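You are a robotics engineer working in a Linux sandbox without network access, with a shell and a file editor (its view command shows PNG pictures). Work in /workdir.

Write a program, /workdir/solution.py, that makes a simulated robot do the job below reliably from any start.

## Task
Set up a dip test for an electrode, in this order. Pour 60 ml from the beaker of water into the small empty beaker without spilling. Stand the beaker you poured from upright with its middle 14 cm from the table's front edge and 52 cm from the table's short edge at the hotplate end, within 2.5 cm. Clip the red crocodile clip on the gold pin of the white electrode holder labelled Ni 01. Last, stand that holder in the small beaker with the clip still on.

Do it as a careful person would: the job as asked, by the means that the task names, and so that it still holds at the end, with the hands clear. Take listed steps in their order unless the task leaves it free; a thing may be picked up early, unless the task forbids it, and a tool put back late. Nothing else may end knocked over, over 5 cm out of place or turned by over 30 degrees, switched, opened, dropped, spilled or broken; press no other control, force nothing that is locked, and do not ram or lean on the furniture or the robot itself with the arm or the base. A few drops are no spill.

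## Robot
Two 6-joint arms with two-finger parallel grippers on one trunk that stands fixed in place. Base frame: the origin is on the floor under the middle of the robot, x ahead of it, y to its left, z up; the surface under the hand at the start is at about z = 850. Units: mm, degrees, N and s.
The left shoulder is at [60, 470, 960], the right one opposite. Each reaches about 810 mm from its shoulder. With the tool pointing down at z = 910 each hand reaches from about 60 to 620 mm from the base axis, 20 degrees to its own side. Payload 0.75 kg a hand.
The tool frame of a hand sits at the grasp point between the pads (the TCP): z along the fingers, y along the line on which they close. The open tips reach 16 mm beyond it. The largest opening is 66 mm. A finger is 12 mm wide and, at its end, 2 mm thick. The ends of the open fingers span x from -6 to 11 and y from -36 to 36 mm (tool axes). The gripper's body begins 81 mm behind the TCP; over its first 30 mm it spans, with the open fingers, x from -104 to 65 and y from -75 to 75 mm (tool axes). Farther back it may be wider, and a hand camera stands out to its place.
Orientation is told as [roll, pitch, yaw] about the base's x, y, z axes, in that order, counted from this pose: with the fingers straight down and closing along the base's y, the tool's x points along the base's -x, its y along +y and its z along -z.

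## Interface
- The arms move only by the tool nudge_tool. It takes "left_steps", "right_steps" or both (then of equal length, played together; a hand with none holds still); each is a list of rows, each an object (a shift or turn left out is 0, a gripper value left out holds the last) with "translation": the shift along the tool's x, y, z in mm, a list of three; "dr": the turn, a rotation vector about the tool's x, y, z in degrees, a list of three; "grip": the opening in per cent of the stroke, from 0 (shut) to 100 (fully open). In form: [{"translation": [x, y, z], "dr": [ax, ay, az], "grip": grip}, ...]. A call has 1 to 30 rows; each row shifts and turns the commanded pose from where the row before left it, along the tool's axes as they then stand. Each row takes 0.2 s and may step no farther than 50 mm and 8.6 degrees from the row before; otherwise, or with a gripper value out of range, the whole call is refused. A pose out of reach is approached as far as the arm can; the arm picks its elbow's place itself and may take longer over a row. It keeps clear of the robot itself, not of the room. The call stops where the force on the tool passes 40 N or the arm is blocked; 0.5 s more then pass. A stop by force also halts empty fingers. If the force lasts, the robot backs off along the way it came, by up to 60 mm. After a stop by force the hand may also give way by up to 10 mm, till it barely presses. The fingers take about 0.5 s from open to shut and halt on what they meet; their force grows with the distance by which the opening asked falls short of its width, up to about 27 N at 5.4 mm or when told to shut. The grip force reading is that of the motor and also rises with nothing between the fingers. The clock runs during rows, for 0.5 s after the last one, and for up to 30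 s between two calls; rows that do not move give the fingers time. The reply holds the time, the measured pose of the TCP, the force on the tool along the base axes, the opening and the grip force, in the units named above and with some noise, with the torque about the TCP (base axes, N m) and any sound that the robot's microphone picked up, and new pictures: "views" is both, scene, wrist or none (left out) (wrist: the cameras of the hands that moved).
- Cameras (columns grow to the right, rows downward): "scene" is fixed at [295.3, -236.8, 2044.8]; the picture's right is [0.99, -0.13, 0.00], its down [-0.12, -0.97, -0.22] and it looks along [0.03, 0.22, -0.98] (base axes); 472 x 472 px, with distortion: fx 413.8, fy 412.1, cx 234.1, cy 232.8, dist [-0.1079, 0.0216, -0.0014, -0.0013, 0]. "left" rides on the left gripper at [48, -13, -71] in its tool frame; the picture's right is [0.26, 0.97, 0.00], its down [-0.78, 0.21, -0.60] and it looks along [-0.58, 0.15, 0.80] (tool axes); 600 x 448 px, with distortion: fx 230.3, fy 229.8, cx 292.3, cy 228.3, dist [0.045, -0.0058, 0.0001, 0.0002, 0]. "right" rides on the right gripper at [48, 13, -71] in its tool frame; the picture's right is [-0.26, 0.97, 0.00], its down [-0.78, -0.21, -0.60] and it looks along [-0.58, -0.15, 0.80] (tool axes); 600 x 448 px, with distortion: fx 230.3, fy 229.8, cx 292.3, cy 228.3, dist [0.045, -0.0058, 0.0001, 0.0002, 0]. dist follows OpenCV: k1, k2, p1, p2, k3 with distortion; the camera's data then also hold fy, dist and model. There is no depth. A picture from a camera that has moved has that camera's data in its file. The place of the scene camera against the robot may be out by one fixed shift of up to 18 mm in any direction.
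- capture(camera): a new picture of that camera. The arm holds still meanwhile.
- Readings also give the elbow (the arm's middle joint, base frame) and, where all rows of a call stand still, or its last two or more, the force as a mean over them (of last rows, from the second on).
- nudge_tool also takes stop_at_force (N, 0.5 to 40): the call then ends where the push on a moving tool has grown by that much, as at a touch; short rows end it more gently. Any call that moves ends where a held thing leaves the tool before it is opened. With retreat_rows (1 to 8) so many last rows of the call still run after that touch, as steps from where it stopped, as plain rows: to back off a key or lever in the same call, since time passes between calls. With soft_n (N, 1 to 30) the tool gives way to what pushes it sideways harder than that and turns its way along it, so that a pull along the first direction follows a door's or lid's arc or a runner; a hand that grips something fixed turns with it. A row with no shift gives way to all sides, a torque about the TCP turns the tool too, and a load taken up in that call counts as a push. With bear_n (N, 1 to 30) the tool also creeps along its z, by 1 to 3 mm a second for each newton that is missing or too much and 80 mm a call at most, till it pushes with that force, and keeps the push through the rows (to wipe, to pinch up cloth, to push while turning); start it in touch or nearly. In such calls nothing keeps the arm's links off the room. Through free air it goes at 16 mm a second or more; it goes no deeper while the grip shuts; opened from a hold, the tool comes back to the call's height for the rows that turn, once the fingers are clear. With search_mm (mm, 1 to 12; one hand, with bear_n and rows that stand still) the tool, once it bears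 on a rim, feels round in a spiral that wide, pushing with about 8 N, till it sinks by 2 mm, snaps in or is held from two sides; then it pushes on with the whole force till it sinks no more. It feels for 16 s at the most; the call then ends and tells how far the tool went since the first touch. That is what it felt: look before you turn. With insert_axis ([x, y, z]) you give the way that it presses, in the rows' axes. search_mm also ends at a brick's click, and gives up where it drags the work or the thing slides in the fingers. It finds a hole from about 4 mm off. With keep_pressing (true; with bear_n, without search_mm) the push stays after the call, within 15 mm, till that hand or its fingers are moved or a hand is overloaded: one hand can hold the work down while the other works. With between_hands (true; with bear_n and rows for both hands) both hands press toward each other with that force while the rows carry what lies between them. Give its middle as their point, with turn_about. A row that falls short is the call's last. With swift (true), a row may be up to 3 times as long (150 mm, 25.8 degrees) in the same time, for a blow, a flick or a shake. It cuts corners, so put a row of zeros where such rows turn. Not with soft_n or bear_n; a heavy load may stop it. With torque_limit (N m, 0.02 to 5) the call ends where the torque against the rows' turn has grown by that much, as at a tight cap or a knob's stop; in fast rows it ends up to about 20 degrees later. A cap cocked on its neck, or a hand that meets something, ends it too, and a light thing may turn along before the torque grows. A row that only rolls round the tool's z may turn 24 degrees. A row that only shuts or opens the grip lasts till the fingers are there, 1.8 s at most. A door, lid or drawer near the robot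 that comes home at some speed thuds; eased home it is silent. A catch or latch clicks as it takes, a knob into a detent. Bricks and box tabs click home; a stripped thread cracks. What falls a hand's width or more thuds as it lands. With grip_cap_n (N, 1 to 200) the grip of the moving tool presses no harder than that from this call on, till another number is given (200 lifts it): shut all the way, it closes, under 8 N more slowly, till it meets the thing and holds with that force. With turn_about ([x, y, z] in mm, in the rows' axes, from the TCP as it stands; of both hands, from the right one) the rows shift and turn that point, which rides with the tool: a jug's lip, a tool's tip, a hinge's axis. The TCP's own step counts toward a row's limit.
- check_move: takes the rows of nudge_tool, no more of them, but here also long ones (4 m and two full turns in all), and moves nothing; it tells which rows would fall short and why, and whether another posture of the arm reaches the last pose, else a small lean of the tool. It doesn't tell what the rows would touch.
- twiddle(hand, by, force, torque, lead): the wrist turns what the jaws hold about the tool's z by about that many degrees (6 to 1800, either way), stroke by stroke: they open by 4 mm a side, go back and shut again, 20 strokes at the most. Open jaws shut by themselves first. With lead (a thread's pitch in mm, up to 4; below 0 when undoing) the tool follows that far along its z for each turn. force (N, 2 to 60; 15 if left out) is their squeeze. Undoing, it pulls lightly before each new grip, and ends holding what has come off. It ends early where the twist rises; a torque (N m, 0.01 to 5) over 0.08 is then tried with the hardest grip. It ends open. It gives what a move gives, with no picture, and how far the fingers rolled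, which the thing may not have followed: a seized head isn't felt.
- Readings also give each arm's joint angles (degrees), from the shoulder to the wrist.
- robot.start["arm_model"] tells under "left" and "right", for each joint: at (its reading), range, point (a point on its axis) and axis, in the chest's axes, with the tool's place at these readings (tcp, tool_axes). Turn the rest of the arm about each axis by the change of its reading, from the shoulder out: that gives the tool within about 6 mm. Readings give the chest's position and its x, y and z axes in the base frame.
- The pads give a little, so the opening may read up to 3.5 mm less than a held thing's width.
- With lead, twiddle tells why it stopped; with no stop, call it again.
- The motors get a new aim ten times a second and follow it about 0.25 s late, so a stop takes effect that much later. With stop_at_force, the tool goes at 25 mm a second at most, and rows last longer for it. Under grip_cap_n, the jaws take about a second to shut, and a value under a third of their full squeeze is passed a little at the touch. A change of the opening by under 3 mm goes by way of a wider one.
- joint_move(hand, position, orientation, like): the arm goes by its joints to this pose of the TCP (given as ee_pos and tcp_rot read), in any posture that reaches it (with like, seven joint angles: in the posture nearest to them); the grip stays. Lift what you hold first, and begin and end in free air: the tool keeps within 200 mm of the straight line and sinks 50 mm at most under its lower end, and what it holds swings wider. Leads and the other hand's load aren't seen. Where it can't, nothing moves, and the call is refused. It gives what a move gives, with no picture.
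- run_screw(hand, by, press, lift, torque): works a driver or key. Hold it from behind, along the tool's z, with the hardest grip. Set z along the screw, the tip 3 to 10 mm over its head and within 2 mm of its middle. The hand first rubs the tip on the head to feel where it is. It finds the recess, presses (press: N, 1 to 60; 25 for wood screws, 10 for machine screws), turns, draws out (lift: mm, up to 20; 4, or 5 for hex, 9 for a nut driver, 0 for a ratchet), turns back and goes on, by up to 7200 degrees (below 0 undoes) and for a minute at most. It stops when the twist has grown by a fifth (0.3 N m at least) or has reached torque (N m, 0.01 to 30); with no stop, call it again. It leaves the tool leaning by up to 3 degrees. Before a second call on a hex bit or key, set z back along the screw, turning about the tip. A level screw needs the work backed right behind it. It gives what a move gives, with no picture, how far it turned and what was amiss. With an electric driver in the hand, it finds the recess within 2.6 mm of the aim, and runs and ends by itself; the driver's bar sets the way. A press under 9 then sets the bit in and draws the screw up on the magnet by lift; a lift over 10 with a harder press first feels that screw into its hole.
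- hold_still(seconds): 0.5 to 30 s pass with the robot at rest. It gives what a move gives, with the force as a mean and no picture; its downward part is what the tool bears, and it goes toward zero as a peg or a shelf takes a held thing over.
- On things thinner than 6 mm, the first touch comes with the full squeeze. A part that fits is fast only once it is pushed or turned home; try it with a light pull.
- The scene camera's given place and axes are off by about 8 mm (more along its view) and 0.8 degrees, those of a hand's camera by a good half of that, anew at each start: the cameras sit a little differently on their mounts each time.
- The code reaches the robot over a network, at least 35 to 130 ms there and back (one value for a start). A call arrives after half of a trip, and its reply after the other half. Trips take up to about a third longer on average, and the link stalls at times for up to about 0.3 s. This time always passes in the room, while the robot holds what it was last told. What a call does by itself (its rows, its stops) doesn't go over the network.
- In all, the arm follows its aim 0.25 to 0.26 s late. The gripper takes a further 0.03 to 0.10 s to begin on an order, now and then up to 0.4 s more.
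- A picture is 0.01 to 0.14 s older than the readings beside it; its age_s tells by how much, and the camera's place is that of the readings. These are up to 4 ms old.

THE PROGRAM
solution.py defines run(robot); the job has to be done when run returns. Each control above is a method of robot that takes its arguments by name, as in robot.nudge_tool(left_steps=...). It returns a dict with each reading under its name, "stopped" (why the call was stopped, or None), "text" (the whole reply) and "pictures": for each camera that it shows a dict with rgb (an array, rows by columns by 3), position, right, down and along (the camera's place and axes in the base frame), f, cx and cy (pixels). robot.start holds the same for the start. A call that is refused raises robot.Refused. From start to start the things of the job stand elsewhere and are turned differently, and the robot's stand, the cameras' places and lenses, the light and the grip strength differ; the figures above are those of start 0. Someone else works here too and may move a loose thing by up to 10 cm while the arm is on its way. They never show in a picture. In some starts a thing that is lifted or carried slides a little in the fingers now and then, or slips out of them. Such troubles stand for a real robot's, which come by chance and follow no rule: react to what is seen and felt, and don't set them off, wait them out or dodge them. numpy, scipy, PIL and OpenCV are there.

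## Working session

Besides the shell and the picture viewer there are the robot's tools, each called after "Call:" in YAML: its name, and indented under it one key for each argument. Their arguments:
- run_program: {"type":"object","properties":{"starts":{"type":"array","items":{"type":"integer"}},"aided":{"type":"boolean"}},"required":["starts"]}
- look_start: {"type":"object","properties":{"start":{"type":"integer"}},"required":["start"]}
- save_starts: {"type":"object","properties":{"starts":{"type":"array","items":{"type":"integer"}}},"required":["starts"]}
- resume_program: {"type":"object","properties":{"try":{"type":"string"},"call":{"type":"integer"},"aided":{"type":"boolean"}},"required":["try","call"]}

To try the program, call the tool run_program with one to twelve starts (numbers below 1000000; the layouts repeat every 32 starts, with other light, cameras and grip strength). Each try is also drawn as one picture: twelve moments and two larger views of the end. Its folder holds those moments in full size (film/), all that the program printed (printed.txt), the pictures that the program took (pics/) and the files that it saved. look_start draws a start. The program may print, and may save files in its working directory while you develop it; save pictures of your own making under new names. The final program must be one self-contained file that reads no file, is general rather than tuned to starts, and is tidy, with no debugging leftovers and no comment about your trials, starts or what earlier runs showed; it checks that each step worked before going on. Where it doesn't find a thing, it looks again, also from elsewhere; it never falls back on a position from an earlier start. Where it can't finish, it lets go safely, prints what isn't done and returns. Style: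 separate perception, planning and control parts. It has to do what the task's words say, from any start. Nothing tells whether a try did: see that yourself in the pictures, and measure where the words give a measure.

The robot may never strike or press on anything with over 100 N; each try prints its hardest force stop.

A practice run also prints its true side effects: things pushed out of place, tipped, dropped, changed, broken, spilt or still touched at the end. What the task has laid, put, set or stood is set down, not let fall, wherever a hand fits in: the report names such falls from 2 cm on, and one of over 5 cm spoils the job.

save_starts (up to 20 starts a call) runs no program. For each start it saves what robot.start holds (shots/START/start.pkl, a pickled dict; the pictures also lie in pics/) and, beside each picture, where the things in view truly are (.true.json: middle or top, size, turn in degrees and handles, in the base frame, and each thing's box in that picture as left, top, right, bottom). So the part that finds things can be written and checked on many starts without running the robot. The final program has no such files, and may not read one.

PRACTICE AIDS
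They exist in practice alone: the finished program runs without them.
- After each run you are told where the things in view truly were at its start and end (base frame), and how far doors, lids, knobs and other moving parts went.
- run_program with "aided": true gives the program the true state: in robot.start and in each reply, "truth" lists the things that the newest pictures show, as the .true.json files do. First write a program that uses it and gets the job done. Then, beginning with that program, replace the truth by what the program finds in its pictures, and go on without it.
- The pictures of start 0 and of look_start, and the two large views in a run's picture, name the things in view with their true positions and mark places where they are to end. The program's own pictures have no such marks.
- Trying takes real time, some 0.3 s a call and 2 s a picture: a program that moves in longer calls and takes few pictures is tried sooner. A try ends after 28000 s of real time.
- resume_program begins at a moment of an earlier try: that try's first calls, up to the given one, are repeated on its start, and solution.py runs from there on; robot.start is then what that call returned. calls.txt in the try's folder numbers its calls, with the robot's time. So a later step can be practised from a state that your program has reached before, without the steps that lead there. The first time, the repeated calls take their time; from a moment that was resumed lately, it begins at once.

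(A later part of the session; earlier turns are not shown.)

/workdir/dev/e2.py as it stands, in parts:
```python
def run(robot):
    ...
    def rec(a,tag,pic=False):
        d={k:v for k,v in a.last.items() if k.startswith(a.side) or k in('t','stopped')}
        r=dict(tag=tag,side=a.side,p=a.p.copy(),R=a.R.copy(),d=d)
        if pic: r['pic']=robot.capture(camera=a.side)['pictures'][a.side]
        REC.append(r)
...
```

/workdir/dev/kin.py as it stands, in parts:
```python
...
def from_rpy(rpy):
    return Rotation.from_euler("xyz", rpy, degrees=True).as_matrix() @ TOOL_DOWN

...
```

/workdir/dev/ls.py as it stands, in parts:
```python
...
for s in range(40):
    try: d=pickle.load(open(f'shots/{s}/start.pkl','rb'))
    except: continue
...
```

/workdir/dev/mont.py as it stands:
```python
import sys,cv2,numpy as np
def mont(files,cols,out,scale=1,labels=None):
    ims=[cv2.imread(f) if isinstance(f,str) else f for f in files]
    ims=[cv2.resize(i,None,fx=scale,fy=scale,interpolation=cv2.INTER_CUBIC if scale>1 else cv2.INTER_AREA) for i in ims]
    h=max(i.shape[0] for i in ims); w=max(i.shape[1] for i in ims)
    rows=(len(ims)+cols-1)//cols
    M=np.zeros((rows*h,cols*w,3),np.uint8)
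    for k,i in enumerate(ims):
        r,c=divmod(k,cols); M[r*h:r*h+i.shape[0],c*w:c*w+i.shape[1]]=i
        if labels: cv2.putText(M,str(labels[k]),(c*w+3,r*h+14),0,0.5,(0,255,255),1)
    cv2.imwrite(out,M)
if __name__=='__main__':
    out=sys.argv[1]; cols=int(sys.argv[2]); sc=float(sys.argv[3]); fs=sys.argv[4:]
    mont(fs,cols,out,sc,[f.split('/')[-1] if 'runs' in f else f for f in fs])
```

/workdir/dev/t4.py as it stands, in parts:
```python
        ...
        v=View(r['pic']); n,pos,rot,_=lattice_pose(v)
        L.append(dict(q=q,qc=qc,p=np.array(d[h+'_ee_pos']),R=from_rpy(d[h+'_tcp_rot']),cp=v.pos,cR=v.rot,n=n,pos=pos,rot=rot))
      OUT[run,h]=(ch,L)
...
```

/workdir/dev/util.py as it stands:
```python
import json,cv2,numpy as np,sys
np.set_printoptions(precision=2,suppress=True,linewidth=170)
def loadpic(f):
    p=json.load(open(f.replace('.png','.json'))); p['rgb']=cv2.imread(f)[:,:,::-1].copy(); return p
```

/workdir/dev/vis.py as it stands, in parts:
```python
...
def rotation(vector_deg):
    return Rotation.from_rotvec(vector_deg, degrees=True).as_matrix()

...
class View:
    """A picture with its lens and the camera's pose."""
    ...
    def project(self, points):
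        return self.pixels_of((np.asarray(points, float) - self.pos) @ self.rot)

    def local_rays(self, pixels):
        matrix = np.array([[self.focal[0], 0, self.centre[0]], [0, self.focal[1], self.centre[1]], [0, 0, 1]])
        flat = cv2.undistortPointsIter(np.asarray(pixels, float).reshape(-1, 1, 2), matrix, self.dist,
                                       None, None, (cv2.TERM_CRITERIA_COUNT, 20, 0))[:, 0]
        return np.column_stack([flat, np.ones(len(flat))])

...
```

Call:
run_program:
  starts: [0,3]
  aided: true

```text
start 0: the program ran to its end; ended at 23 s after 32 calls; force stops 0; side effects: none; picture: runs/006_start0/film.png
truly, at the start (base frame, mm): rinse beaker middle [454.0, 157.0, 892.0], turned -161.0 degrees; small beaker middle [422.0, 42.0, 886.0], turned 31.0 degrees; optical table front edge top [325.0, 80.0, 850.0], turned -90.0 degrees; red crocodile clip middle [471.0, -171.0, 855.0], turned 0.0 degrees; electrode holder middle [391.0, -90.0, 856.0], turned -90.0 degrees
truly, at the end (base frame, mm): rinse beaker middle [454.0, 157.0, 892.0], turned -161.0 degrees; small beaker middle [422.0, 42.0, 886.0], turned 31.0 degrees; optical table front edge top [325.0, 80.0, 850.0], turned -90.0 degrees; red crocodile clip middle [471.0, -171.0, 855.0], turned 0.0 degrees; electrode holder middle [391.0, -90.0, 856.0], turned -90.0 degrees; red lead middle [545.0, -362.0, 852.0]; webcam middle [689.0, -348.0, 909.0], turned -90.0 degrees; stirring speed knob middle [711.0, 407.0, 922.0], turned to 0.0 degrees (shut 0.0, open 280.0); purge tube connector middle [779.0, 430.0, 1019.0], turned -90.0 degrees; heat knob middle [711.0, 453.0, 922.0], turned to 0.0 degrees (shut 0.0, open 280.0); green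 crocodile clip middle [814.0, 378.0, 998.0], turned -90.0 degrees; purge tube middle [814.0, 477.0, 1049.0]; medium stir bar middle [534.0, -585.0, 858.0], turned -96.0 degrees; long stir bar middle [550.0, -585.0, 858.0], turned -88.0 degrees; potentiostat power button middle [789.0, -393.0, 904.0], slid to -0.0 (shut 0.0, open 2.0); glass dish middle [550.0, -585.0, 856.0], turned -90.0 degrees
truly, parts that move: stirring speed knob turns from 0 (shut) to 280 (open) degrees: 0 at the start, 0 to 0 on the way, 0 at the end; heat knob turns from 0 (shut) to 280 (open) degrees: 0 at the start, 0 to 0 on the way, 0 at the end; clamp thumb screw turns from 0 (shut) to 180 (open) degrees: 0 at the start, 0 to 0 on the way, 0 at the end; potentiostat power button slides from 0 (shut) to 2 (open) mm: -0 at the start, -0 to -0 on the way, -0 at the end
left 100 66.0
left 70 46.1
left 40 25.9
left 15 10.1
left 0 0.0
right 100 66.0
right 70 46.1
right 40 25.9
right 15 10.1
right 0 0.0

start 3: the program ran to its end; ended at 24 s after 32 calls; force stops 0; side effects: none; picture: runs/006_start3/film.png
truly, at the start (base frame, mm): rinse beaker middle [444.0, 252.0, 892.0], turned 39.0 degrees; small beaker middle [343.0, 26.0, 886.0], turned 62.0 degrees; optical table front edge top [325.0, 80.0, 850.0], turned -90.0 degrees; red crocodile clip middle [471.0, -171.0, 855.0], turned 0.0 degrees; electrode holder middle [391.0, -90.0, 856.0], turned -90.0 degrees
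truly, at the end (base frame, mm): rinse beaker middle [444.0, 252.0, 892.0], turned 39.0 degrees; small beaker middle [343.0, 26.0, 886.0], turned 62.0 degrees; optical table front edge top [325.0, 80.0, 850.0], turned -90.0 degrees; red crocodile clip middle [471.0, -171.0, 855.0], turned 0.0 degrees; electrode holder middle [391.0, -90.0, 856.0], turned -90.0 degrees; red lead middle [545.0, -362.0, 852.0]; webcam middle [689.0, -348.0, 909.0], turned -90.0 degrees; stirring speed knob middle [711.0, 407.0, 922.0], turned to 0.0 degrees (shut 0.0, open 280.0); purge tube connector middle [779.0, 430.0, 1019.0], turned -90.0 degrees; heat knob middle [711.0, 453.0, 922.0], turned to 0.0 degrees (shut 0.0, open 280.0); green crocodile clip middle [814.0, 378.0, 998.0], turned -90.0 degrees; purge tube middle [814.0, 478.0, 1049.0]; cell cap middle [845.0, 430.0, 1024.0], turned -90.0 degrees; potentiostat power button middle [789.0, -393.0, 904.0], slid to -0.0 (shut 0.0, open 2.0); glass dish middle [550.0, -585.0, 856.0], turned -90.0 degrees; potentiostat run button middle [789.0, -425.0, 904.0], slid to -0.0 (shut 0.0, open 2.0)
truly, parts that move: stirring speed knob turns from 0 (shut) to 280 (open) degrees: 0 at the start, 0 to 0 on the way, 0 at the end; heat knob turns from 0 (shut) to 280 (open) degrees: 0 at the start, 0 to 0 on the way, 0 at the end; potentiostat power button slides from 0 (shut) to 2 (open) mm: -0 at the start, -0 to -0 on the way, -0 at the end; potentiostat run button slides from 0 (shut) to 2 (open) mm: -0 at the start, -0 to -0 on the way, -0 at the end
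left 100 65.9
left 70 46.1
left 40 25.9
left 15 9.9
left 0 0.0
right 100 65.9
right 70 46.1
right 40 25.9
right 15 9.9
right 0 0.0
```

```bash
cd /workdir; ls runs/006_start0/pics/*.png | tr '\n' ' '; python3 dev/mont.py view/a.png 3 1 $(ls runs/006_start0/pics/*left.png | sed -n '2p;4p;6p') $(ls runs/006_start3/pics/*left.png | sed -n '2p;4p;6p')
```

```text
runs/006_start0/pics/000_left.png runs/006_start0/pics/000_right.png runs/006_start0/pics/000_scene.png runs/006_start0/pics/004_left.png runs/006_start0/pics/008_left.png runs/006_start0/pics/011_left.png runs/006_start0/pics/014_left.png runs/006_start0/pics/018_left.png runs/006_start0/pics/023_right.png runs/006_start0/pics/026_right.png runs/006_start0/pics/029_right.png runs/006_start0/pics/033_right.png runs/006_start0/pics/036_right.png 
```

View /workdir/view/a.png

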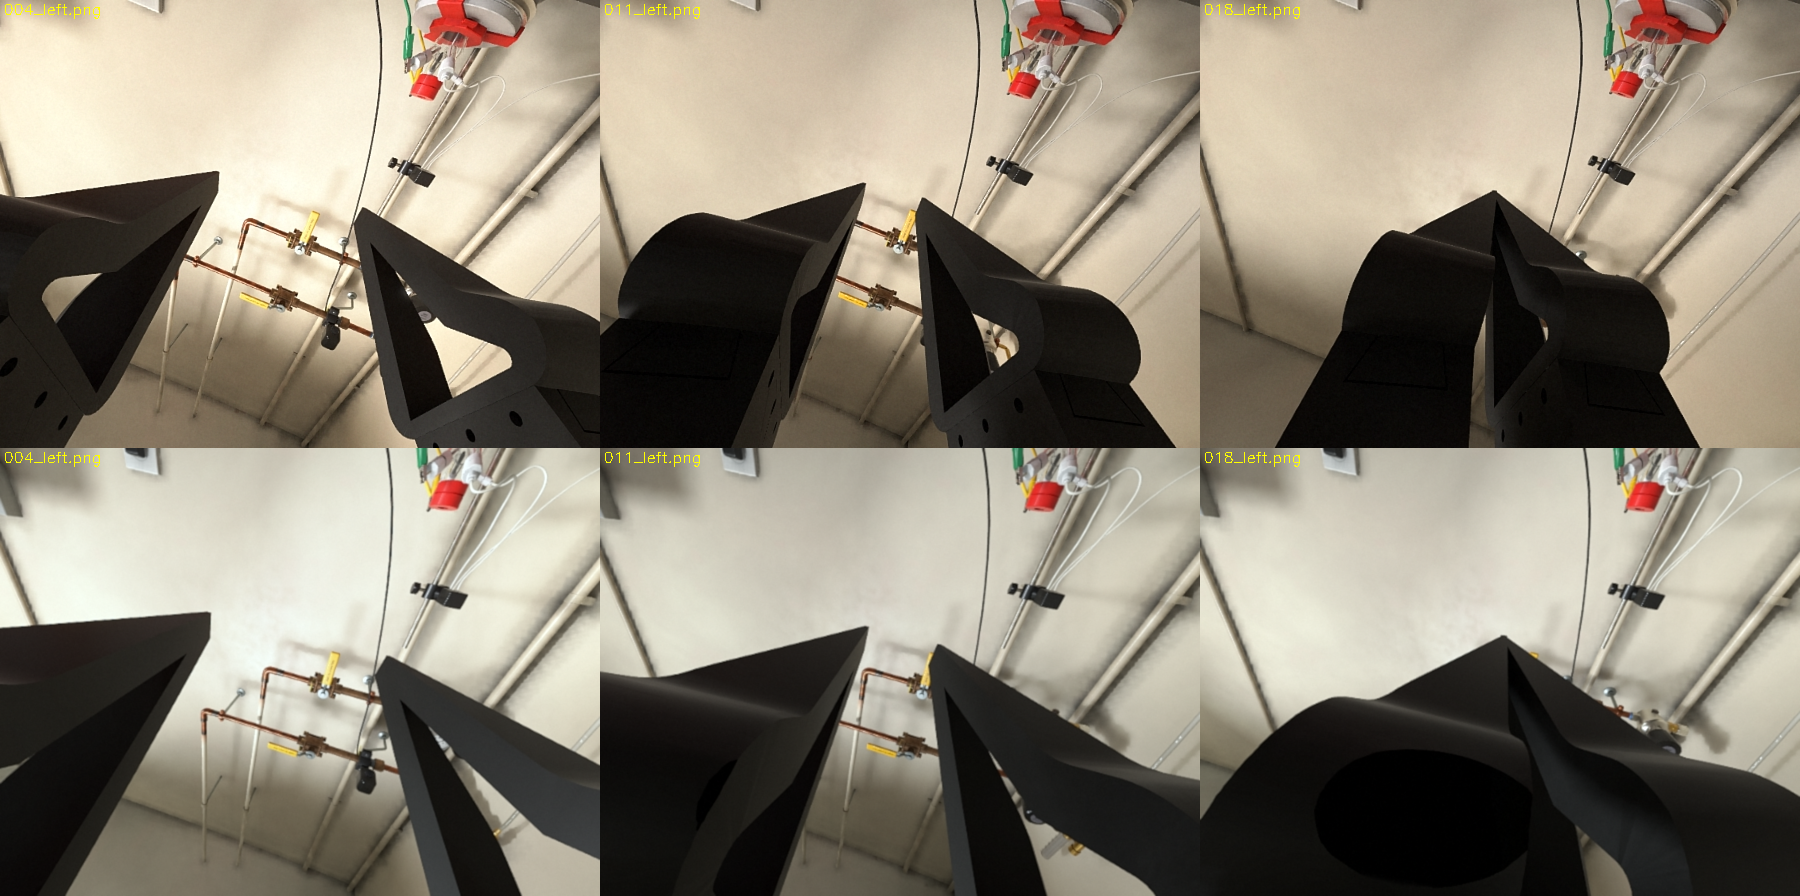

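```bash
cd /workdir; cat > dev/t5.py <<'E'
import sys,pickle,os; sys.path.insert(0,'dev')
from vis import *; from kin import *; from util import *; from mont import mont
from scipy.optimize import least_squares
MR={'left':np.array([[0.26,0.97,0],[-0.78,0.21,-0.60],[-0.58,0.15,0.80]]).T,'right':np.array([[-0.26,0.97,0],[-0.78,-0.21,-0.6],[-0.58,-0.15,0.8]]).T}
# precise nominal mount from the starts
for h in MR:
    Rs=[];ps=[]
    for s in range(40):
        d=pickle.load(open(f'shots/{s}/start.pkl','rb')); v=View(d['pictures'][h]); R=from_rpy(d[h+'_tcp_rot'])
        Rs.append(R.T@v.rot); ps.append(R.T@(v.pos-d[h+'_ee_pos']))
    MR[h]=(np.mean(ps,0),Rotation.from_matrix(Rs).mean().as_matrix()); print(h,MR[h][0],np.std(ps,0),MR[h][1].T.round(4).tolist(), v.focal)
M0={('0','left'):[7.27,-.38,-6.3,-.1,-.09,-.16],('0','right'):[2.86,1.87,-3.6,-.2,-.05,0],('3','left'):[-3.37,-.81,10.3,.12,.15,.2],('3','right'):[-1.2,-.85,4.6,.05,-.32,.13]}
DATA=[]
for s in '03':
    LOG=pickle.load(open(f'runs/006_start{s}/log.pkl','rb')) if os.path.exists(f'runs/006_start{s}/log.pkl') else None
    import glob
    for h in MR:
        fs=sorted(glob.glob(f'runs/006_start{s}/pics/*_{h}.png'))[1:]
        for f,w in zip(fs,[66,46.1,25.9,10]): DATA.append((s,h,w,View(loadpic(f))))
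def segs(m,w):
    xa,xb,zt,t,ax,ay,bx,by,g,cx=m; out=[]
    for sg in (1,-1):
        S=np.array([1,sg,1]); y=w/2+g
        A=np.array([xa,y+t,zt]);B=np.array([xb,y,zt]);C=np.array([xa,y,zt])
        out+=[(A*S,(A+np.array([ax,ay,-1])*24)*S,'A'),(B*S,(B+np.array([bx,by,-1])*35)*S,'B'),(C*S,B*S,'T')]
    return out
def setcam(v,h,x): v.pos=MR[h][0]+x[:3]; v.rot=rotation(x[3:])@MR[h][1]
m=np.array([6,-6,16,1.5,0.2,0.25,-0.2,0,0,0.]); X={k:np.array(v) for k,v in M0.items()}
keys=list(X)
for it,rng in enumerate([25,14,8,4,3,3]):
    obs=[]
    for s,h,w,v in DATA:
        setcam(v,h,X[s,h]); g=cv2.GaussianBlur(v.grey,(0,0),0.6)
        for k,(a,b,n) in enumerate(segs(m,w)):
            if n=='T' and (w<60 or it<2): continue
            if n=='B' and w<40: continue
            pa,pb=v.project([a,b]); u=(pb-pa)/np.linalg.norm(pb-pa); nn=np.array([-u[1],u[0]])
            for f in np.linspace(.2,.9,12 if n!='T' else 4):
                c=pa+f*(pb-pa); tt=np.arange(-rng,rng+.1,.25); P=c+tt[:,None]*nn
                pr=ndimage.map_coordinates(g,P.T[::-1],order=1); gr=abs(np.gradient(pr)); i=gr.argmax()
                if gr[i]<4 or i<3 or i>len(tt)-4: continue
                ww=gr[i-3:i+4]-gr[i]*.5; ww=np.maximum(ww,0)
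                obs.append((s,h,w,k,v.local_rays([c+nn*(tt[i-3:i+4]@ww/ww.sum())])[0]))
    def res(z):
        mm=z[:10]; out=[]; cache={}
        for s,h,w,k,r in obs:
            if (s,h,w) not in cache:
                x=z[10+6*keys.index((s,h)):][:6]; cp=MR[h][0]+x[:3]; cR=rotation(x[3:])@MR[h][1]
                cache[s,h,w]=[(lambda n:n/np.linalg.norm(n[:2]))(np.cross((a-cp)@cR,(b-cp)@cR)) for a,b,_ in segs(mm,w)]
            out.append(230*cache[s,h,w][k]@r)
        pri=np.concatenate([(z[10+6*i:16+6*i]-M0[k])/[.3,.3,.6,.03,.03,.03] for i,k in enumerate(keys)])
        return np.r_[out,pri,mm[9]]
    z=least_squares(res,np.r_[m,np.concatenate([X[k] for k in keys])],loss='soft_l1',f_scale=.5).x
    m=z[:10]; X={k:z[10+6*i:16+6*i] for i,k in enumerate(keys)}
    print(len(obs),'med',np.median(abs(res(z))),'m',m.round(3).tolist())
for k in keys: print(k,X[k]-M0[k])
ims=[]
for s,h,w,v in DATA[::4]+DATA[2::8]:
    setcam(v,h,X[s,h]); im=cv2.resize((255*(v.rgb[:,:,::-1]/255)**.6).astype(np.uint8),None,fx=2,fy=2)
    for a,b,n in segs(m,w):
        P=v.project(np.linspace(a,b,8))*2+.5
        for p in P: cv2.circle(im,(int(p[0]),int(p[1])),1,(0,0,255),-1)
    ims.append(im[280:680,280:880])
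mont(ims,3,'view/a.png')
E
python3 dev/t5.py
```

```text
left [ 48.06 -12.59 -70.89] [0.41 0.49 0.16] [[0.2563, 0.9666, -0.0001], [-0.7757, 0.2056, -0.5966], [-0.5767, 0.153, 0.8025]] [230.3 229.8]
right [ 48.06  12.74 -70.97] [0.24 0.24 0.15] [[-0.2556, 0.9668, -0.0002], [-0.7758, -0.2053, -0.5966], [-0.5769, -0.1524, 0.8025]] [230.3 229.8]
575 med 0.1500632672967086 m [10.83, -4.466, 5.916, 5.076, 0.203, 0.447, -0.331, 0.087, 0.813, 0.0]
552 med 0.14796049818721713 m [10.483, -4.28, 7.179, 4.756, 0.203, 0.439, -0.34, 0.091, 0.815, -0.0]
565 med 0.15810374702907737 m [10.065, -3.067, 9.137, 4.342, 0.203, 0.441, -0.365, 0.102, 0.408, -0.0]
560 med 0.14232439962157883 m [9.682, -2.745, 11.119, 3.439, 0.204, 0.439, -0.347, 0.093, 0.408, -0.0]
560 med 0.13365593632957484 m [9.44, -2.146, 12.31, 3.113, 0.202, 0.44, -0.353, 0.097, 0.21, 0.0]
572 med 0.13192630544655515 m [9.176, -1.651, 13.734, 2.692, 0.203, 0.437, -0.35, 0.096, 0.061, -0.0]
('0', 'left') [-0.19 -0.3  -0.15  0.   -0.   -0.01]
('0', 'right') [ 0.46 -0.01  0.    0.01  0.   -0.12]
('3', 'left') [-0.22  0.01 -0.18  0.   -0.   -0.  ]
('3', 'right') [ 0.13  0.17  0.95  0.    0.   -0.01]
```

View /workdir/view/a.png

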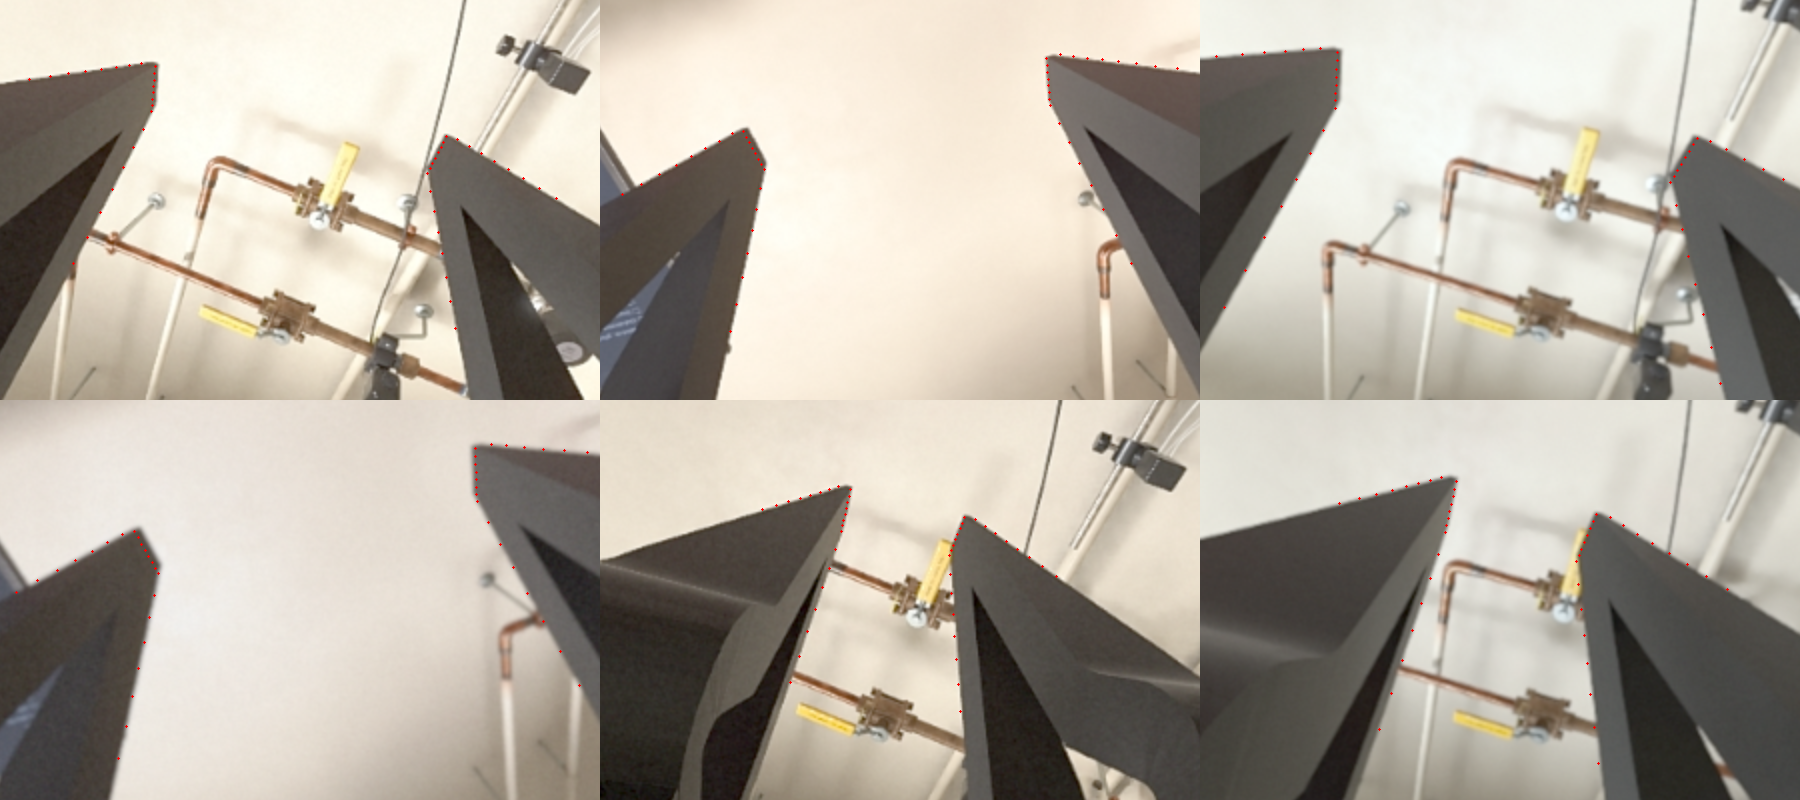

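```bash
cd /workdir; mkdir -p parts; cat > parts/00_head.py <<'E'
"""Set up a dip test for an electrode with two arms.

The left hand pours the water and stands the beaker at its place; the right hand
watches the water level, clips the lead on the holder and stands the holder in
the small beaker. The arms' readings are only roughly true, so each hand is
calibrated against the table's hole lattice and against its own fingertips.

Lengths are in mm and angles in degrees. Places are told in the table frame: the
base frame, shifted by less than a hole pitch so that the holes lie on its lattice.
"""
import math
from dataclasses import dataclass

import cv2
import numpy as np
from scipy import ndimage
from scipy.optimize import least_squares
from scipy.spatial.transform import Rotation

TABLE_Z = 850.0
HOLE_PITCH = 25.0
STROKE = 66.0
UP = np.array([0.0, 0.0, 1.0])
TOOL_DOWN = np.diag([-1.0, 1.0, -1.0])


class Failure(Exception):
    """A step of the job could not be done."""

E
cat > parts/10_geometry.py <<'E'

# ================================================================= geometry

def rotation(vector):
    """Rotation matrix of a rotation vector in degrees."""
    return cv2.Rodrigues(np.radians(np.asarray(vector, float)))[0]


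def rotation_vector(matrix):
    return Rotation.from_matrix(matrix).as_rotvec(degrees=True)


def from_rpy(rpy):
    return Rotation.from_euler("xyz", rpy, degrees=True).as_matrix() @ TOOL_DOWN


def to_rpy(matrix):
    return Rotation.from_matrix(matrix @ TOOL_DOWN).as_euler("xyz", degrees=True)


def norm(vector):
    return float(np.linalg.norm(vector))


def unit(vector):
    return np.asarray(vector, float) / norm(vector)


def heading(azimuth):
    """Level unit vector at this angle from the x axis."""
    return np.array([math.cos(math.radians(azimuth)), math.sin(math.radians(azimuth)), 0.0])


def azimuth_of(vector):
    return math.degrees(math.atan2(vector[1], vector[0]))


def wrap(angle):
    return (angle + 180.0) % 360.0 - 180.0


def at_height(point, height):
    """The point this high above the table, over the given one."""
    return np.array([point[0], point[1], TABLE_Z + height])


def tool_rotation(azimuth, lean=0.0):
    """Fingers down, then leaning this far toward the azimuth; they close across it."""
    return rotation([0, 0, azimuth]) @ rotation([0, -lean, 0]) @ TOOL_DOWN


@dataclass
class Pose:
    pos: np.ndarray
    rot: np.ndarray

    def apply(self, points):
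        return np.asarray(points, float) @ self.rot.T + self.pos

    def local(self, points):
        return (np.asarray(points, float) - self.pos) @ self.rot

    def __matmul__(self, other):
        return Pose(self.apply(other.pos), self.rot @ other.rot)

    def inverse(self):
        return Pose(-self.pos @ self.rot, self.rot.T)

    def shifted(self, shift):
        return Pose(self.pos + shift, self.rot)

    def turned(self, vector, about):
        turn = rotation(vector)
        return Pose(about + turn @ (self.pos - about), turn @ self.rot)

    def toward(self, other, share):
        turn = rotation_vector(other.rot @ self.rot.T)
        return Pose(self.pos + share * (other.pos - self.pos), rotation(share * turn) @ self.rot)

    def gap(self, other):
        """Distance and angle to another pose."""
        return norm(other.pos - self.pos), norm(rotation_vector(other.rot @ self.rot.T))


class Chain:
    """Kinematics of one arm as its motors read it, in the base frame."""

    def __init__(self, start, side):
        model = start["arm_model"][side]
        self.used = [i for i, axis in enumerate(model["axis"]) if norm(axis) > 0.5]
        chest = Pose(np.array(start["chest position"]), np.array(start["chest axes"]).T)
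        self.axes = np.array([unit(chest.rot @ model["axis"][i]) for i in self.used])
        self.points = chest.apply(np.array(model["point"])[self.used])
        self.home = np.array(model["at"])[self.used]
        self.range = np.array(model["range"])[self.used]
        tool_axes = Rotation.from_matrix(chest.rot @ np.array(model["tool_axes"]).T).as_matrix()
        self.tool = Pose(chest.apply(model["tcp"]), tool_axes)

    def links(self, q):
        """The tool's pose, and a point and the axis of each joint."""
        rot, shift = np.eye(3), np.zeros(3)
        points, axes = np.empty((6, 3)), np.empty((6, 3))
        for i, (axis, point) in enumerate(zip(self.axes, self.points)):
            points[i], axes[i] = rot @ point + shift, rot @ axis
            rot = rot @ rotation(axis * (q[i] - self.home[i]))
            shift = points[i] - rot @ point
        return Pose(shift, rot) @ self.tool, points, axes

    def forward(self, q):
        return self.links(q)[0]

    def inverse(self, pose, q):
        """The joint angles next to q that give this pose, and how far they miss it."""
        q = np.array(q, float)
        for _ in range(30):
            tool, points, axes = self.links(q)
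            miss = np.concatenate([pose.pos - tool.pos, 3 * rotation_vector(pose.rot @ tool.rot.T)])
            if norm(miss) < 0.02:
                break
            jac = np.vstack([np.radians(np.cross(axes, tool.pos - points)).T, 3 * axes.T])
            change = np.linalg.solve(jac.T @ jac + 0.01 * np.eye(6), jac.T @ miss)
            q = np.clip(q + change * min(1, 20 / abs(change).max()), *self.range.T)
        return q, norm(miss)

E
cat > parts/20_view.py <<'E'

# =============================================================== perception

class View:
    """A picture with its lens and the camera's pose."""

    def __init__(self, picture):
        self.rgb = np.ascontiguousarray(picture["rgb"])
        axes = np.column_stack([picture["right"], picture["down"], picture["along"]])
        self.pose = Pose(np.array(picture["position"], float), Rotation.from_matrix(axes).as_matrix())
        self.focal = np.array([picture["f"], picture.get("fy", picture["f"])], float)
        self.centre = np.array([picture["cx"], picture["cy"]], float)
        self.dist = np.array(picture.get("dist", np.zeros(5)), float)
        self.grey = cv2.cvtColor(self.rgb, cv2.COLOR_RGB2GRAY).astype(np.float32)
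        self.free = np.ones(self.grey.shape, np.uint8)

    def pixels_of(self, local):
        """Pixels of points in the camera's own frame; far outside for those it can't see."""
        depth = np.maximum(local[..., 2], 1e-6)
        x, y = local[..., 0] / depth, local[..., 1] / depth
        unseen = x * x + y * y > 3.2
        r2 = np.minimum(x * x + y * y, 3.2)
        k1, k2, p1, p2, k3 = self.dist
        gain = 1 + r2 * (k1 + r2 * (k2 + r2 * k3))
        bent = np.stack([x * gain + 2 * p1 * x * y + p2 * (r2 + 2 * x * x),
                         y * gain + p1 * (r2 + 2 * y * y) + 2 * p2 * x * y], -1)
        return np.where(unseen[..., None], -1000.0, bent * self.focal + self.centre)

    def project(self, points):
        return self.pixels_of(self.pose.local(points))

    def local_rays(self, pixels):
        lens = np.array([[self.focal[0], 0, self.centre[0]], [0, self.focal[1], self.centre[1]], [0, 0, 1]])
        flat = cv2.undistortPointsIter(np.asarray(pixels, float).reshape(-1, 1, 2), lens, self.dist,
                                       None, None, (cv2.TERM_CRITERIA_COUNT, 20, 0))[:, 0]
        return np.column_stack([flat, np.ones(len(flat))])

    def rays(self, pixels):
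        return self.local_rays(pixels) @ self.pose.rot.T

    def on_level(self, pixels, height):
        """Where the rays through these pixels meet the level plane this high above the table."""
        rays = self.rays(pixels)
        reach = (TABLE_Z + height - self.pose.pos[2]) / np.minimum(rays[:, 2], -1e-3)
        return self.pose.pos + rays * reach[:, None]

    def sees(self, points):
        """Which points lie in the picture and clear of the camera's own fingers."""
        return pick(self.free, self.project(points), cv2.INTER_NEAREST, cv2.BORDER_CONSTANT) > 0

    def sample(self, image, points):
        return pick(image, self.project(points))


def pick(image, pixels, how=cv2.INTER_LINEAR, border=cv2.BORDER_REPLICATE):
    """Values of an image at an array of pixels of any shape."""
    flat = pixels.reshape(-1, 2).astype(np.float32)
    padded = np.resize(flat, (math.ceil(len(flat) / 512), 512, 2))
    values = cv2.remap(image, padded, None, how, borderMode=border).reshape(-1, *image.shape[2:])
    return values[:len(flat)].reshape(pixels.shape[:-1] + image.shape[2:])


def blurred(image, sigma):
    return cv2.GaussianBlur(image, (0, 0), sigma)


def level_patch(centre, half, step, height):
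    """Points of a level square above the table: rows along x, columns along y."""
    ticks = np.arange(-half, half + step / 2, step)
    x, y = np.meshgrid(centre[0] + ticks, centre[1] + ticks, indexing="ij")
    return np.stack([x, y, np.full_like(x, TABLE_Z + height)], -1)


# ---- the hole lattice

def find_holes(view):
    """Pixels of the dark dots that look like the table's holes, and their contrast."""
    patch = level_patch(view.pose.pos, np.clip(2.6 * (view.pose.pos[2] - TABLE_Z), 240, 380), 1.0, 0)
    pixels = view.project(patch)
    top = pick(blurred(view.grey, 0.6), pixels)
    seen = pick(view.free, pixels, cv2.INTER_NEAREST, cv2.BORDER_CONSTANT)
    ground = cv2.medianBlur(top.astype(np.uint8), 15).astype(np.float32)
    dark = blurred(np.clip((ground - top) / (ground + 8), 0, 1), 1.5)
    peak = (dark == cv2.dilate(dark, np.ones((13, 13)))) & (dark > 0.07) & (dark > 3.2 * cv2.blur(dark, (17, 17)))
    rows, cols = np.nonzero(peak & (cv2.erode(seen, np.ones((11, 11)), borderValue=0) > 0))
    if len(rows) == 0:
        return np.empty((0, 2)), np.empty(0)
    offsets = np.arange(-4, 5)
    windows = dark[rows[:, None, None] + offsets[:, None], cols[:, None, None] + offsets]
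    weights = np.maximum(windows - 0.5 * dark[rows, cols][:, None, None], 0)
    points = patch[rows, cols]
    points[:, :2] += np.column_stack([weights.sum(2) @ offsets, weights.sum(1) @ offsets]) / weights.sum((1, 2))[:, None]
    return view.project(points), dark[rows, cols]


def table_spots(rays, camera):
    world = rays @ camera.rot.T
    return camera.pos[:2] + world[:, :2] * ((TABLE_Z - camera.pos[2]) / np.minimum(world[:, 2], -1e-3))[:, None]


def improve_camera(rays, nodes, camera, prior):
    """One step toward the camera pose that puts the rays on these points of the table."""
    spots = table_spots(rays, camera)
    arms = np.column_stack([spots, np.full(len(spots), TABLE_Z)]) - camera.pos
    slide = np.zeros((len(rays), 2, 3))
    slide[:, 0, 0] = slide[:, 1, 1] = 1
    slide[:, :, 2] = -arms[:, :2] / arms[:, 2:]
    jac = np.concatenate([slide, slide @ np.radians(np.stack([np.cross(a, arms) for a in np.eye(3)], -1))], 2)
    miss = spots - nodes
    sigma = 0.4 + (arms ** 2).sum(1) / abs(arms[:, 2]) / 600
    weight = 1 / np.sqrt(sigma ** 2 + (miss ** 2).sum(1) / 2)
    tie = np.array([0.01, 0.01, 0.1, 0.2, 0.2, 0.2])
    off = np.concatenate([camera.pos - prior.pos, rotation_vector(camera.rot @ prior.rot.T)])
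    change = -np.linalg.lstsq(np.vstack([(jac * weight[:, None, None]).reshape(-1, 6), np.diag(tie)]),
                              np.concatenate([(miss * weight[:, None]).ravel(), off * tie]), rcond=None)[0]
    return Pose(camera.pos + change[:3], rotation(change[3:]) @ camera.rot)


def grow_lattice(rays, seed, camera):
    """Match the dots to the lattice outward from one of them: the camera's pose and the matched dots."""
    camera = prior = camera.shifted(-np.append(table_spots(rays, camera)[seed], 0))
    for radius, slack in ((42, 5.5), (62, 4.5), (90, 4), (130, 3.5), (200, 3), (700, 3), (700, 2.5)):
        spots = table_spots(rays, camera)
        nodes = np.round(spots / HOLE_PITCH) * HOLE_PITCH
        good = (np.linalg.norm(spots - nodes, axis=1) < slack) & (np.linalg.norm(spots, axis=1) < radius)
        if good.sum() < 4:
            return camera, np.zeros(len(rays), bool)
        for _ in range(2):
            camera = improve_camera(rays[good], nodes[good], camera, prior)
    return camera, np.linalg.norm(table_spots(rays, camera) - nodes, axis=1) < 1.5


def whole_steps(shift):
    """The lattice step nearest to a shift."""
    return np.append(np.round(np.asarray(shift)[:2] / HOLE_PITCH) * HOLE_PITCH, 0.0)


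def pose_over_lattice(view):
    """The camera's pose that fits the holes, nearest to the view's own, and the pixels of these holes."""
    pixels, contrast = find_holes(view)
    if len(pixels) < 12:
        return None, pixels[:0]
    rays = view.local_rays(pixels)
    spots = table_spots(rays, view.pose)
    gaps = abs(spots[:, None] - spots[None])
    long, short = gaps.max(2), gaps.min(2)
    neighbours = ((abs(long - HOLE_PITCH) < 4.5) & ((short < 4.5) | (abs(short - HOLE_PITCH) < 4.5))).sum(1)
    fits = [grow_lattice(rays, seed, view.pose) for seed in np.argsort(-(neighbours + contrast))[:5]]
    camera, matched = max(fits, key=lambda fit: fit[1].sum())
    if matched.sum() < max(14, 0.25 * len(pixels)):
        return None, pixels[:0]
    return camera.shifted(whole_steps(view.pose.pos - camera.pos)), pixels[matched]


# ---- the hand's own fingers

def finger_edges(opening):
    """The straight edges that outline each finger's end from its camera, in the tool frame."""
    near, far = np.array([8.7, opening / 2 + 1.7, 16.0]), np.array([-0.9, opening / 2 - 0.15, 16.0])
    edges = np.array([[near, near + [4.9, 10.5, -24.0]],
                      [far, far + [-12.3, 3.4, -35.0]],
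                      [near - [0, 1.7, 0], far]])
    return np.concatenate([edges, edges * [1, -1, 1]])


def camera_shift_on_mount(views, mount):
    """How far the camera sits off its mount pose, from pictures that show the open fingers."""
    edges = finger_edges(STROKE)
    shares = [np.linspace(0.15, 0.9, count) for count in (12, 12, 4) * 2]
    points = np.vstack([a + share[:, None] * (b - a) for (a, b), share in zip(edges, shares)])
    along = np.vstack([np.tile(unit(b - a), (len(share), 1)) for (a, b), share in zip(edges, shares)])
    logs = [np.log(view.grey + 15) for view in views]

    def evidence(shifts, sigma):
        local = mount.local(points - shifts[:, None])
        pixels = views[0].pixels_of(local)
        tangent = views[0].pixels_of(local + along @ mount.rot) - pixels
        normal = tangent[..., ::-1] * [1, -1] / (np.linalg.norm(tangent, axis=-1, keepdims=True) + 1e-9)
        total = 0.0
        for image in logs:
            soft = blurred(image, sigma)
            step = abs(pick(soft, pixels + sigma * normal) - pick(soft, pixels - sigma * normal))
            total = total + np.sqrt(step / (step + 0.4))
        return total.mean(1) / len(logs)

    best = np.zeros(3)
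    for step, count, sigma in ((1.6, 10, 2.5), (0.6, 4, 1.3), (0.15, 4, 0.9)):
        ticks = step * np.arange(-count, count + 1)
        shifts = best + np.stack(np.meshgrid(ticks, ticks, ticks), -1).reshape(-1, 3)
        best = shifts[evidence(shifts, sigma).argmax()]
    return best


def clear_of_fingers(view, mount, opening):
    """Mask of the picture's part that the hand's own fingers leave free."""
    free = np.ones(view.grey.shape, np.uint8)
    edges = finger_edges(opening)
    for near, far in (edges[:2], edges[3:5]):
        tips = view.pixels_of(mount.local([near[0], far[0]]))
        backs = view.pixels_of(mount.local([near[1], far[1]]))
        ends = [tip + 900 * unit(back - tip) for tip, back in zip(tips, backs)]
        corner = ends[0] + ends[1] - tips[0]
        cv2.fillPoly(free, [np.round([tips[0], ends[0], corner, ends[1], tips[1]]).astype(np.int32)], 0)
    return cv2.erode(free, np.ones((7, 7)), borderValue=0)

E
cat > dev/t6.py <<'E'
import sys,pickle,time; sys.path.insert(0,'dev')
from util import *
for f in ['00_head','10_geometry','20_view']: exec(open(f'parts/{f}.py').read())
M0={('0','left'):[7.1,-.68,-6.45],('0','right'):[3.3,1.87,-3.6],('3','left'):[-3.6,-.81,10.1],('3','right'):[-1.1,-.7,5.5]}
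def mount(d,h): return Pose(np.array(d[h+'_ee_pos']),from_rpy(d[h+'_tcp_rot'])).inverse()@View(d['pictures'][h]).pose
MM={}
for h in ['left','right']:
    ms=[mount(pickle.load(open(f'shots/{s}/start.pkl','rb')),h) for s in range(40)]
    MM[h]=Pose(np.mean([m.pos for m in ms],0),Rotation.from_matrix([m.rot for m in ms]).mean().as_matrix())
for s in '03':
    am,cp,ca,REC=pickle.load(open(f'runs/005_start{s}/rec.pkl','rb'))
    for h in MM:
        V=[View(r['pic']) for r in REC if r['side']==h and 'pic' in r]
        t=time.time()
        print(s,h,[ (camera_shift_on_mount(V[i:i+n],MM[h])-M0[s,h]).round(1).tolist() for i,n in ((0,1),(1,1),(2,1),(3,3),(6,3),(9,3),(12,6))],time.time()-t)
A=[]
for s in range(40):
    d=pickle.load(open(f'shots/{s}/start.pkl','rb'))
    A.append(np.r_[tuple(camera_shift_on_mount([View(d['pictures'][h])],MM[h]) for h in MM)])
A=np.array(A); print(A.mean(0),A.std(0),abs(A).max(0)); print(np.linalg.norm(A.reshape(-1,3),axis=1).round(0))
E
python3 dev/t6.py
```

```text
0 left [[-0.2, 0.4, 0.1], [-0.2, 0.4, 0.1], [-0.2, 0.4, 0.0], [-0.2, 0.4, 0.2], [-2.4, 2.6, 6.8], [-0.2, 0.4, 0.2], [-0.2, 0.4, -0.2]] 0.7418355941772461
0 right [[-0.1, 0.3, 0.2], [-6.8, -0.4, 19.2], [1.1, 0.2, 7.2], [-0.2, 0.3, 0.5], [-0.1, 0.5, 0.1], [-0.2, 0.5, 0.4], [-0.1, 0.3, 0.1]] 0.6320266723632812
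3 left [[-0.1, -0.5, 0.6], [-0.1, -0.3, 0.7], [0.1, -0.3, 0.4], [-0.1, -0.3, 0.7], [-0.1, -0.5, 0.7], [-0.1, -0.3, 0.7], [-0.1, -0.3, 0.4]] 0.6790580749511719
3 right [[-0.4, -0.2, -0.3], [-0.2, -0.2, -0.3], [-0.2, -0.1, -0.1], [-0.4, -0.2, -0.3], [-0.5, -0.2, 0.5], [-0.4, -0.1, -0.1], [-0.4, -0.2, -0.1]] 0.6536698341369629
[-1.48  0.28  1.27 -0.11 -0.17  0.35] [3.84 2.18 4.6  3.36 2.82 4.34] [ 8.3   4.65 11.55  7.3   7.85 10.15]
[ 9.  5.  3.  5.  5.  6. 11.  5.  7.  8.  7.  5.  1.  3.  9.  8.  5.  5.  5.  5.  4.  8. 12.  7. 11.  9.  4.  4.  3.  7.  4.  2.  5. 10. 10.  6.  6.  4.  2.  3.  9.  9.
  5.  6.  7.  5.  8.  5.  4.  2.  4.  8. 11.  4.  4.  2.  9.  3.  5.  2.  7.  3.  5.  3.  4.  8.  1.  4.  7.  6.  2.  9. 11.  9.  5.  9.  5. 11.  6.  5.]
```

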